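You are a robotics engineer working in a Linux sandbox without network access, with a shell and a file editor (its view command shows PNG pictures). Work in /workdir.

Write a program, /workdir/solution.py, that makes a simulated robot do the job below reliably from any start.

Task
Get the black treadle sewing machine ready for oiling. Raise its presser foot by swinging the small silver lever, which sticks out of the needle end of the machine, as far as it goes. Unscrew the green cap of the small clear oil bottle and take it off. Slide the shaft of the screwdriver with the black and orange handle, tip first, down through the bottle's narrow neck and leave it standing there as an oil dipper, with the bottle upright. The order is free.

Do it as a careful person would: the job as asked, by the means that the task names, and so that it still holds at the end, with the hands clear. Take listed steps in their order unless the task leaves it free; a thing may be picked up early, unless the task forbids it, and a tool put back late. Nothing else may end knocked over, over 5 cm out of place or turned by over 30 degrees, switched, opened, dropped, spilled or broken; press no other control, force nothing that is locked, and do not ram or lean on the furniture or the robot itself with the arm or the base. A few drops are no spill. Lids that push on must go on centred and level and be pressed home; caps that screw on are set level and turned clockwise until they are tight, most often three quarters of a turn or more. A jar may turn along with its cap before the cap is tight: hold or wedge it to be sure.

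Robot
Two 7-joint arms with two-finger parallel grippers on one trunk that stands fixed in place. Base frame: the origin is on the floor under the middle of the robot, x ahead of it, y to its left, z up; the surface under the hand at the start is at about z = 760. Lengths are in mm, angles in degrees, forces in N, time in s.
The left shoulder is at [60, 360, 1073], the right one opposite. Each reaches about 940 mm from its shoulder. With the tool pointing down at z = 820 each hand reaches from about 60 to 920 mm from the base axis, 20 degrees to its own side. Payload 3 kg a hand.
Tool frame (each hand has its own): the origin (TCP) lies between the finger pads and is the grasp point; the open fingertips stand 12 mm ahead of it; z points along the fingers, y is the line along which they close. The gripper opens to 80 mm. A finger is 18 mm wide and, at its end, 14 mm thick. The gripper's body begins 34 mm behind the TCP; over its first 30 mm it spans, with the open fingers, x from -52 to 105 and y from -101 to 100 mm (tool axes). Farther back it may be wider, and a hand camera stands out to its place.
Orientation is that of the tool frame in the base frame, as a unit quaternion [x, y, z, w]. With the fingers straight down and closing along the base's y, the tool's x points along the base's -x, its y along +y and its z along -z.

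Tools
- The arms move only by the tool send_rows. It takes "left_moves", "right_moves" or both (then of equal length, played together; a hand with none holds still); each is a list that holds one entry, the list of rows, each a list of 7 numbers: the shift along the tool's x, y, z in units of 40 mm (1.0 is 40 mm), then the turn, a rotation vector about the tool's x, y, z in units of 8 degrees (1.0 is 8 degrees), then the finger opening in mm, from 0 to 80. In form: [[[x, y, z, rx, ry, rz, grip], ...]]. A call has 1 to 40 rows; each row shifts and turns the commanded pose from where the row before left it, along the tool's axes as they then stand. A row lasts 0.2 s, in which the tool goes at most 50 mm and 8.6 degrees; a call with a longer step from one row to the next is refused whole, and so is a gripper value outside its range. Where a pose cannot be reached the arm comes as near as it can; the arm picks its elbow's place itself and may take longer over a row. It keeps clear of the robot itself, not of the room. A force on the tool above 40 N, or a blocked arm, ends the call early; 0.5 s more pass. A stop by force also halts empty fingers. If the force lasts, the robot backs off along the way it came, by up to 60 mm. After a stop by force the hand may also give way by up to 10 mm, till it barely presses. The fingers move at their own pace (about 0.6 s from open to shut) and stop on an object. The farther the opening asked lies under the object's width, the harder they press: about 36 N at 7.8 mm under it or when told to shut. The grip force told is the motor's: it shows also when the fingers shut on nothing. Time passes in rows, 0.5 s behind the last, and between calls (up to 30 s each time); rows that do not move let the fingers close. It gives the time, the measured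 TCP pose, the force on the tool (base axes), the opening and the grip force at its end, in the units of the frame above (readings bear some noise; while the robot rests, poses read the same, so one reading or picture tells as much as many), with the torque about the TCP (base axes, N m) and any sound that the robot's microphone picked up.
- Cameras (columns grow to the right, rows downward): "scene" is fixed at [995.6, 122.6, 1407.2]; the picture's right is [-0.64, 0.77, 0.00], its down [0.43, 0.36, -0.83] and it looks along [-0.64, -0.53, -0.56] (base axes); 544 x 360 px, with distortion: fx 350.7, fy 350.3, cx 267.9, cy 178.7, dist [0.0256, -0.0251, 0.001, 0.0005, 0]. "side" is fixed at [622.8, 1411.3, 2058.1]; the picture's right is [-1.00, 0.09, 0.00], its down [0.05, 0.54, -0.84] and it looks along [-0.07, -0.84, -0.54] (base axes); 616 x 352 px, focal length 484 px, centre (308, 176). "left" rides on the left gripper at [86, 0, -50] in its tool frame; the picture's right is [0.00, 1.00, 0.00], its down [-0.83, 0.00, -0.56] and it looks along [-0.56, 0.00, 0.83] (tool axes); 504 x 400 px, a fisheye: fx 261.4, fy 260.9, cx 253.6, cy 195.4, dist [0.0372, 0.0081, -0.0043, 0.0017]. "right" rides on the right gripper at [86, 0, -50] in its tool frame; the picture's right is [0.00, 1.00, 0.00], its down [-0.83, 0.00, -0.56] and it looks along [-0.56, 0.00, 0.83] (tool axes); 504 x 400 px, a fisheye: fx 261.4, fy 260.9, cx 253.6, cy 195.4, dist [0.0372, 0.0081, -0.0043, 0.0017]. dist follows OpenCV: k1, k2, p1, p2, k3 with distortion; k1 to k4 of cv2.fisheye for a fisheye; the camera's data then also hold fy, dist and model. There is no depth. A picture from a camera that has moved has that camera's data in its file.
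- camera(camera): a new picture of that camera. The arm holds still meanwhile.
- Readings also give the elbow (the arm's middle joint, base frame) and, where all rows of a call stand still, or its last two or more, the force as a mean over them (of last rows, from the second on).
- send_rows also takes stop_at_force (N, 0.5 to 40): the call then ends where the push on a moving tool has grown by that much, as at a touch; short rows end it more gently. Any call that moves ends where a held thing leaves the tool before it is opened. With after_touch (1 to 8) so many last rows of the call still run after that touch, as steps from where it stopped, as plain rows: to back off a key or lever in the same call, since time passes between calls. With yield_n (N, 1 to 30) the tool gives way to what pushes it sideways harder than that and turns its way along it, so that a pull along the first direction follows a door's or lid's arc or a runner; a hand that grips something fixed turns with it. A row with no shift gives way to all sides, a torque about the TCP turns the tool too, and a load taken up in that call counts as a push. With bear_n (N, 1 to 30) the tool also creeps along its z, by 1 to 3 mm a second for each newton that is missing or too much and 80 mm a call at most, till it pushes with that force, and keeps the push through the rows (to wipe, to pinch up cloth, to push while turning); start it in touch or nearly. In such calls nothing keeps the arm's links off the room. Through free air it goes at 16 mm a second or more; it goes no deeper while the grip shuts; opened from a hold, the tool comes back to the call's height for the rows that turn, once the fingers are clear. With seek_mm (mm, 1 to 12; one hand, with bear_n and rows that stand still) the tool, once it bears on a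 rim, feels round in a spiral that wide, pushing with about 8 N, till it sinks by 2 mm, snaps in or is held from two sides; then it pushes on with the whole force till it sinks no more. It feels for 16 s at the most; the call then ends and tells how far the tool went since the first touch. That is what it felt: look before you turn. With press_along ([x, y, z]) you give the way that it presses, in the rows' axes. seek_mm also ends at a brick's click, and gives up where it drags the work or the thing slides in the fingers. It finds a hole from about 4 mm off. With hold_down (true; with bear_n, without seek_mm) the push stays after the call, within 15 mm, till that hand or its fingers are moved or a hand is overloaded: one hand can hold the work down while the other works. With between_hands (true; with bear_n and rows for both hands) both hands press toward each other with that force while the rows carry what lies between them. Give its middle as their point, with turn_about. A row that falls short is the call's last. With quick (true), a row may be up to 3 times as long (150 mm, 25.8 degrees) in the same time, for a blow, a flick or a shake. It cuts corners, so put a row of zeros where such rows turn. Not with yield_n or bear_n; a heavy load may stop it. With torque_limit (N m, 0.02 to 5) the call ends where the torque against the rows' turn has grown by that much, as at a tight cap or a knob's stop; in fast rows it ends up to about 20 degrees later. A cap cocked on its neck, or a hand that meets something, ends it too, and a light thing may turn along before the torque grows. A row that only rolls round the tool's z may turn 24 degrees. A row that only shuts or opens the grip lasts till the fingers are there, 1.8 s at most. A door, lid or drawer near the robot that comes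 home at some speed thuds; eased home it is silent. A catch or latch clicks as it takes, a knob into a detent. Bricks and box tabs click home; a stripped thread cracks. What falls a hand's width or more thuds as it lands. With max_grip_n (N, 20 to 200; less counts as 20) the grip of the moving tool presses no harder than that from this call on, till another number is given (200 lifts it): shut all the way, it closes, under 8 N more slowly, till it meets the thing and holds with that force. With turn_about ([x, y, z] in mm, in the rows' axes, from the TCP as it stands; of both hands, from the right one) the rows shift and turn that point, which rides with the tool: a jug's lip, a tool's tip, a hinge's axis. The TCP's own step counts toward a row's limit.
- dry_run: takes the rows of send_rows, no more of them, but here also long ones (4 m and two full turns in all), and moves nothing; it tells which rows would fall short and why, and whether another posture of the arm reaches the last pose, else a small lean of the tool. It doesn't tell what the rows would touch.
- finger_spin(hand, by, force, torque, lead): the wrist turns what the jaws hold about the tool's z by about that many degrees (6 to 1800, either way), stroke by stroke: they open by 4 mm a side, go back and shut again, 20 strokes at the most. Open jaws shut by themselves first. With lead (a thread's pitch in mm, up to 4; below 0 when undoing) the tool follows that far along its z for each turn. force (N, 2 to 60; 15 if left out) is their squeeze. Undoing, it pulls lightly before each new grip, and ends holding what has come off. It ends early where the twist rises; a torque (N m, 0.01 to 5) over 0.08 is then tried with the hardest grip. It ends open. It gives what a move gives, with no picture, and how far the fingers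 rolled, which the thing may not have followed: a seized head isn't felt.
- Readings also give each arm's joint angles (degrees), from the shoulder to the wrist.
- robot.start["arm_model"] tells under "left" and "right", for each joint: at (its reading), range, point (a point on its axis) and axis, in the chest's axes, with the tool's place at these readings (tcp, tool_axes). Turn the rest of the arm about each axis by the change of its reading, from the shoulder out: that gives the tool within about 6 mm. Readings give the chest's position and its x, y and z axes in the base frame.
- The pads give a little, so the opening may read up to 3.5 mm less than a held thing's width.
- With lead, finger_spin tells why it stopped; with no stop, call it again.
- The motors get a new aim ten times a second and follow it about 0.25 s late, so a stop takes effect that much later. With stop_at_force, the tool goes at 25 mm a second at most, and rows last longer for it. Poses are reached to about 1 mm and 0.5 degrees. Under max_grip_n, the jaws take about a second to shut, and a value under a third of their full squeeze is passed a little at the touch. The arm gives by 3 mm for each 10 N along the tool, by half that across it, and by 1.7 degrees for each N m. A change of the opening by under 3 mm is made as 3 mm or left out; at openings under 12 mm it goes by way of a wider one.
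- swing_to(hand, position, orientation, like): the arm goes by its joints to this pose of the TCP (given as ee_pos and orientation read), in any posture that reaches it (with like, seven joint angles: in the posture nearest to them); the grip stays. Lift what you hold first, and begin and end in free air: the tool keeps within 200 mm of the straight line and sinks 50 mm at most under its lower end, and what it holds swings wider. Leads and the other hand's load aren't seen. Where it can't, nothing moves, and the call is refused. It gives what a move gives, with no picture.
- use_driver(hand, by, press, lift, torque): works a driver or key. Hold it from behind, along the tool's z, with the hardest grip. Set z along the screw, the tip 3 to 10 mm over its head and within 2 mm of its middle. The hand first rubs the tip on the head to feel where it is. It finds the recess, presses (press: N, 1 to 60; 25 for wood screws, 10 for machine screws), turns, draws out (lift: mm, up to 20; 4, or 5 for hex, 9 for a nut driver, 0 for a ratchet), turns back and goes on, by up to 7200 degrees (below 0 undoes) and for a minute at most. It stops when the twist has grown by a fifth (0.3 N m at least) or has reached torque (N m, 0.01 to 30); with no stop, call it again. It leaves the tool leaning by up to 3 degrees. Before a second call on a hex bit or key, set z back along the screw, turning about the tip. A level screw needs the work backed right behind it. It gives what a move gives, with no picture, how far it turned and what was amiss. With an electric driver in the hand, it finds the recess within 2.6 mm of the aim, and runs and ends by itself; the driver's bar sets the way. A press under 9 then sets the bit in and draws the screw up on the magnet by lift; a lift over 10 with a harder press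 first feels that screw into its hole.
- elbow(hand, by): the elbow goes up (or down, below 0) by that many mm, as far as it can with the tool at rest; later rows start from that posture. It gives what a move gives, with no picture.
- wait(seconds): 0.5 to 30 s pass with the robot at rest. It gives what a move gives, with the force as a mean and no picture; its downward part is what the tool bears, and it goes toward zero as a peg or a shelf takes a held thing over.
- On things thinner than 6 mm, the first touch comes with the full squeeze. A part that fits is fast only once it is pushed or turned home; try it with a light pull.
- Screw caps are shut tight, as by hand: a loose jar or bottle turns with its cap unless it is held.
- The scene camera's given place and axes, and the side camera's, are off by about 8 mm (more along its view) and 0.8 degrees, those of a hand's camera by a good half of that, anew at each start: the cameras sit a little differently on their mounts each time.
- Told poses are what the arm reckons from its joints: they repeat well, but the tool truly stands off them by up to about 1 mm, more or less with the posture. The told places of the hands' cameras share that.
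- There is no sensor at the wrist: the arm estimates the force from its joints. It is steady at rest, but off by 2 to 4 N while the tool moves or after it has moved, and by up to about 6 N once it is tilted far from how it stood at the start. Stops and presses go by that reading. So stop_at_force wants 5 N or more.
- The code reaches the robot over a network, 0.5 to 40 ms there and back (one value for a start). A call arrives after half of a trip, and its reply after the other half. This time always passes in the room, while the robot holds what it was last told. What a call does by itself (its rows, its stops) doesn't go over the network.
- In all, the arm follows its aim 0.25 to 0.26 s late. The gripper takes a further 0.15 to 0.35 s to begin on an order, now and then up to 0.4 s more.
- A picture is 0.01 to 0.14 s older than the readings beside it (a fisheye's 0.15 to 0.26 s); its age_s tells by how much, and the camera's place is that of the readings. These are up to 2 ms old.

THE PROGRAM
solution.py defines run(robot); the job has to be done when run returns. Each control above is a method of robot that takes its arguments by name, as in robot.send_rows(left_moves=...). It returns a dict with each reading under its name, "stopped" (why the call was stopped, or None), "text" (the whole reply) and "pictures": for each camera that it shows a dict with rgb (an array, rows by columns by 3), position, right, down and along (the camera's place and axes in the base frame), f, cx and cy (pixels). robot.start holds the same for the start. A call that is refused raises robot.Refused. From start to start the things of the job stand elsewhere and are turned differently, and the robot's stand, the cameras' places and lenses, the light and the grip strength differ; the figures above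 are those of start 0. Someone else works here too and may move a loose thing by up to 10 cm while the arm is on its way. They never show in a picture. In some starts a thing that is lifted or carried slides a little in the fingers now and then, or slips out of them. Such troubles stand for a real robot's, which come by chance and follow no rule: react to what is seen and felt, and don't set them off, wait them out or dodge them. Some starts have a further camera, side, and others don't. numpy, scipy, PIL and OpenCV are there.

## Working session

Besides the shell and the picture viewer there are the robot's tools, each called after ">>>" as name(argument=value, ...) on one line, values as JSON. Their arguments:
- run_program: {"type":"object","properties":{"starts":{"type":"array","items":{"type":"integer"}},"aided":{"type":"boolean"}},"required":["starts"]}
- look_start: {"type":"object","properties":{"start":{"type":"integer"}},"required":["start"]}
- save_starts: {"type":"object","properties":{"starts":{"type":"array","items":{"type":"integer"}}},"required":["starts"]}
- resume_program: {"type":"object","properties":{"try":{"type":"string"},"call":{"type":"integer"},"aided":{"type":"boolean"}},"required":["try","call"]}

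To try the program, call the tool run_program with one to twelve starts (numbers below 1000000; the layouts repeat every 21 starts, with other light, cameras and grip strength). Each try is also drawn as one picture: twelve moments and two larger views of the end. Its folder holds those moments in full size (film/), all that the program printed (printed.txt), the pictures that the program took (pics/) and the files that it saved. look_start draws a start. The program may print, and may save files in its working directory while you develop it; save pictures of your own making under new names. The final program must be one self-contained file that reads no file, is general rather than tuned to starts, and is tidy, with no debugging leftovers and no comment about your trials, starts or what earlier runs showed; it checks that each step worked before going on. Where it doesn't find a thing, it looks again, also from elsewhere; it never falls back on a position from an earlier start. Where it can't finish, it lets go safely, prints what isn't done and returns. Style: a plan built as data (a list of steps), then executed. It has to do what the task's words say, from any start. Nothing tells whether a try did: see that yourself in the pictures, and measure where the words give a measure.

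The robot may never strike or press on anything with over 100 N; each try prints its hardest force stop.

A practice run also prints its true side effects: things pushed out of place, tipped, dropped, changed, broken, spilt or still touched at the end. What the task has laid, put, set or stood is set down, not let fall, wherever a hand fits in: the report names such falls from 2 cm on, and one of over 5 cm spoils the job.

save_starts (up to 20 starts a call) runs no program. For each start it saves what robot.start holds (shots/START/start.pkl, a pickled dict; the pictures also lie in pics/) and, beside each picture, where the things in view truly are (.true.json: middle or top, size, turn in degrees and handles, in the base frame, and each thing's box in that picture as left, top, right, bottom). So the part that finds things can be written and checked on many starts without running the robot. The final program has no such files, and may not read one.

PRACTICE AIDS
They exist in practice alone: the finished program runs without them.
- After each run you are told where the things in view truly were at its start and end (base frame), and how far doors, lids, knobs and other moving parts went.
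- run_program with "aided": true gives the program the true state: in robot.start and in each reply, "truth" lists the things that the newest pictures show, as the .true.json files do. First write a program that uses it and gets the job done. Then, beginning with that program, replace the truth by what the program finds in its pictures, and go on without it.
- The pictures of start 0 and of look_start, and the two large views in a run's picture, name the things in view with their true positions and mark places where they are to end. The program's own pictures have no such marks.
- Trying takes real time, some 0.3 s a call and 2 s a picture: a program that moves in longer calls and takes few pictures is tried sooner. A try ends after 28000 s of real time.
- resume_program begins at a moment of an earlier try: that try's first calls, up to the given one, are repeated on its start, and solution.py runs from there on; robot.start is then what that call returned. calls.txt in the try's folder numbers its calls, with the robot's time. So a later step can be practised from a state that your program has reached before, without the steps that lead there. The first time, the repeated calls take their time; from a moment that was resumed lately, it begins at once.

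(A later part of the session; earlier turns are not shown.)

View /workdir/dev/ends.png

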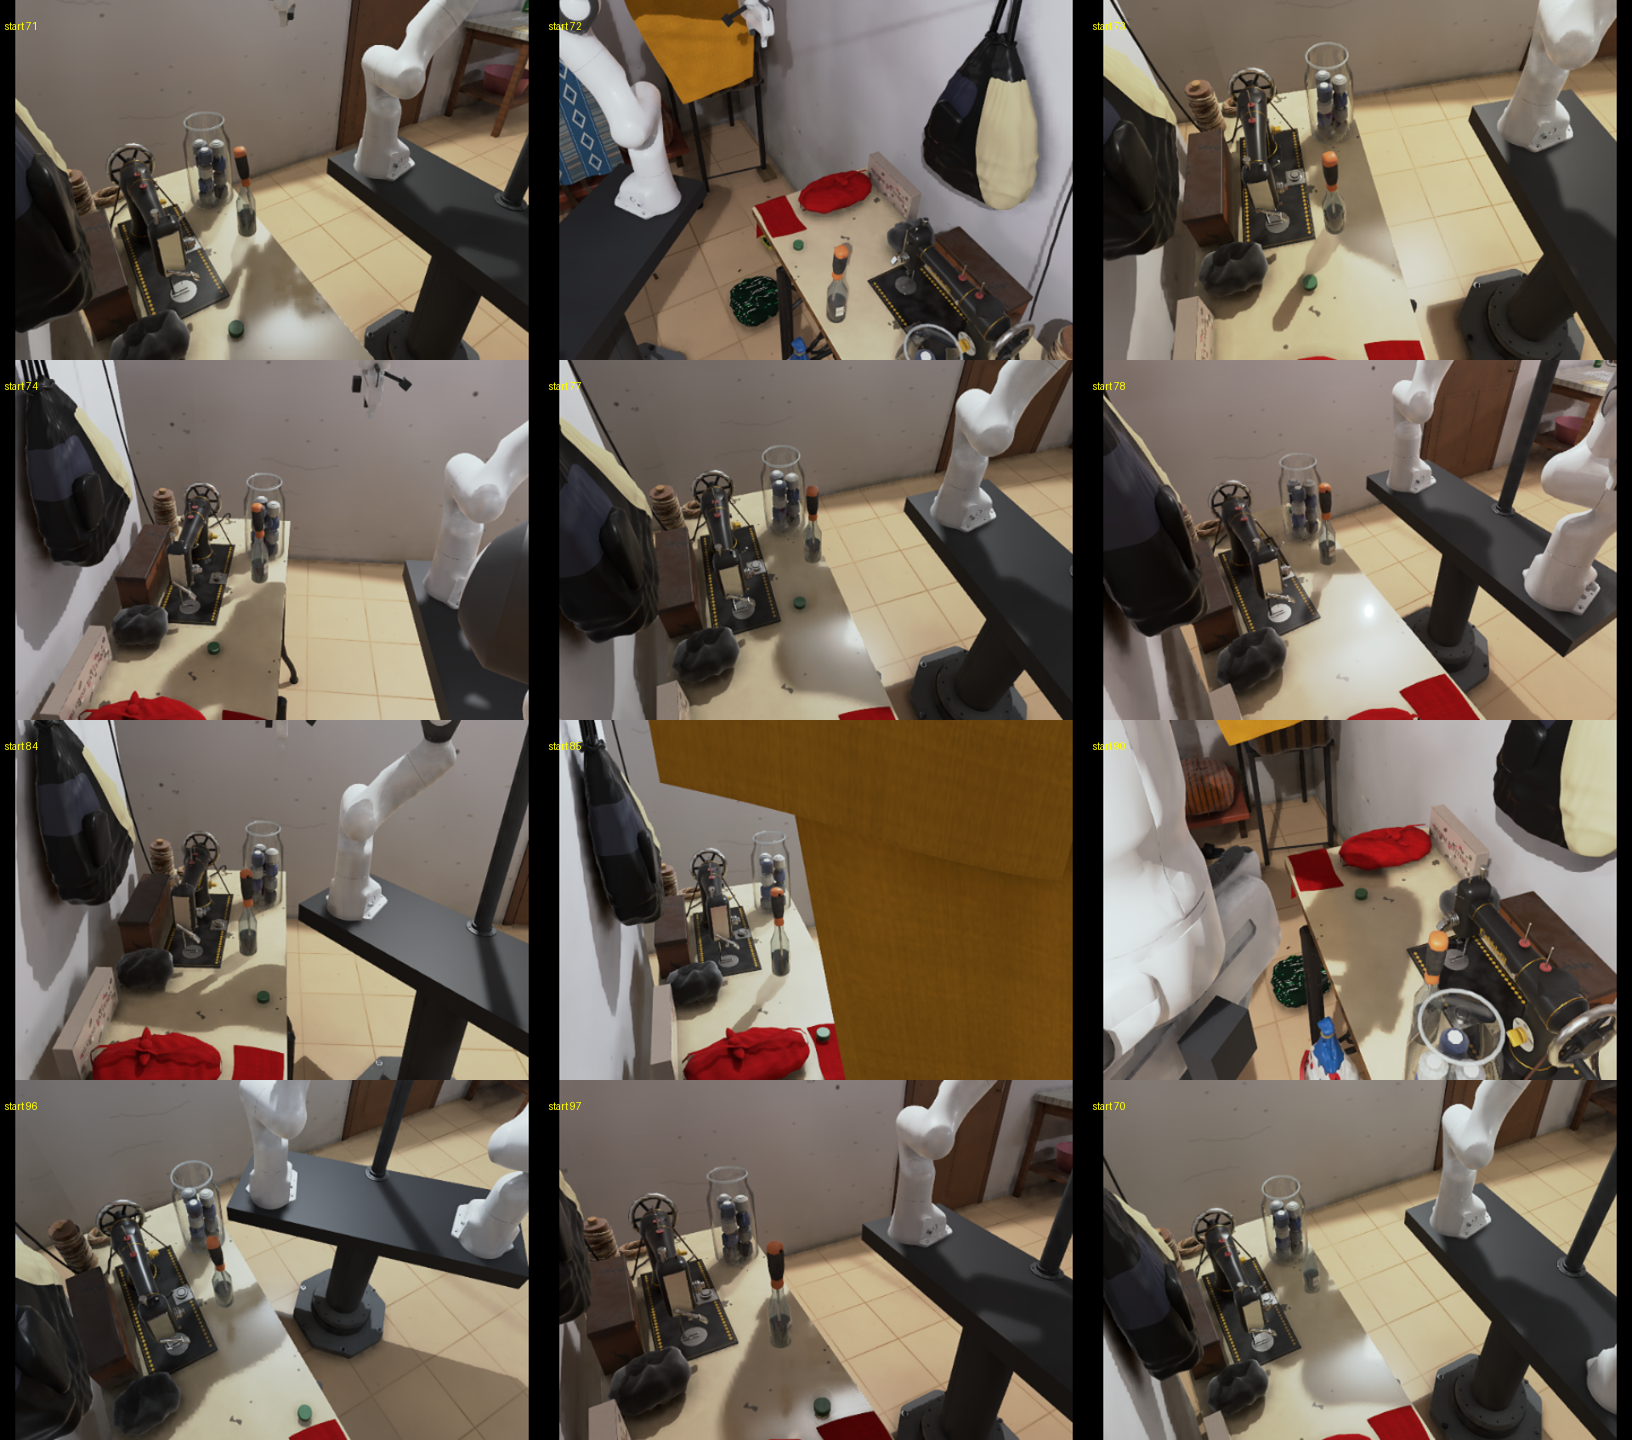

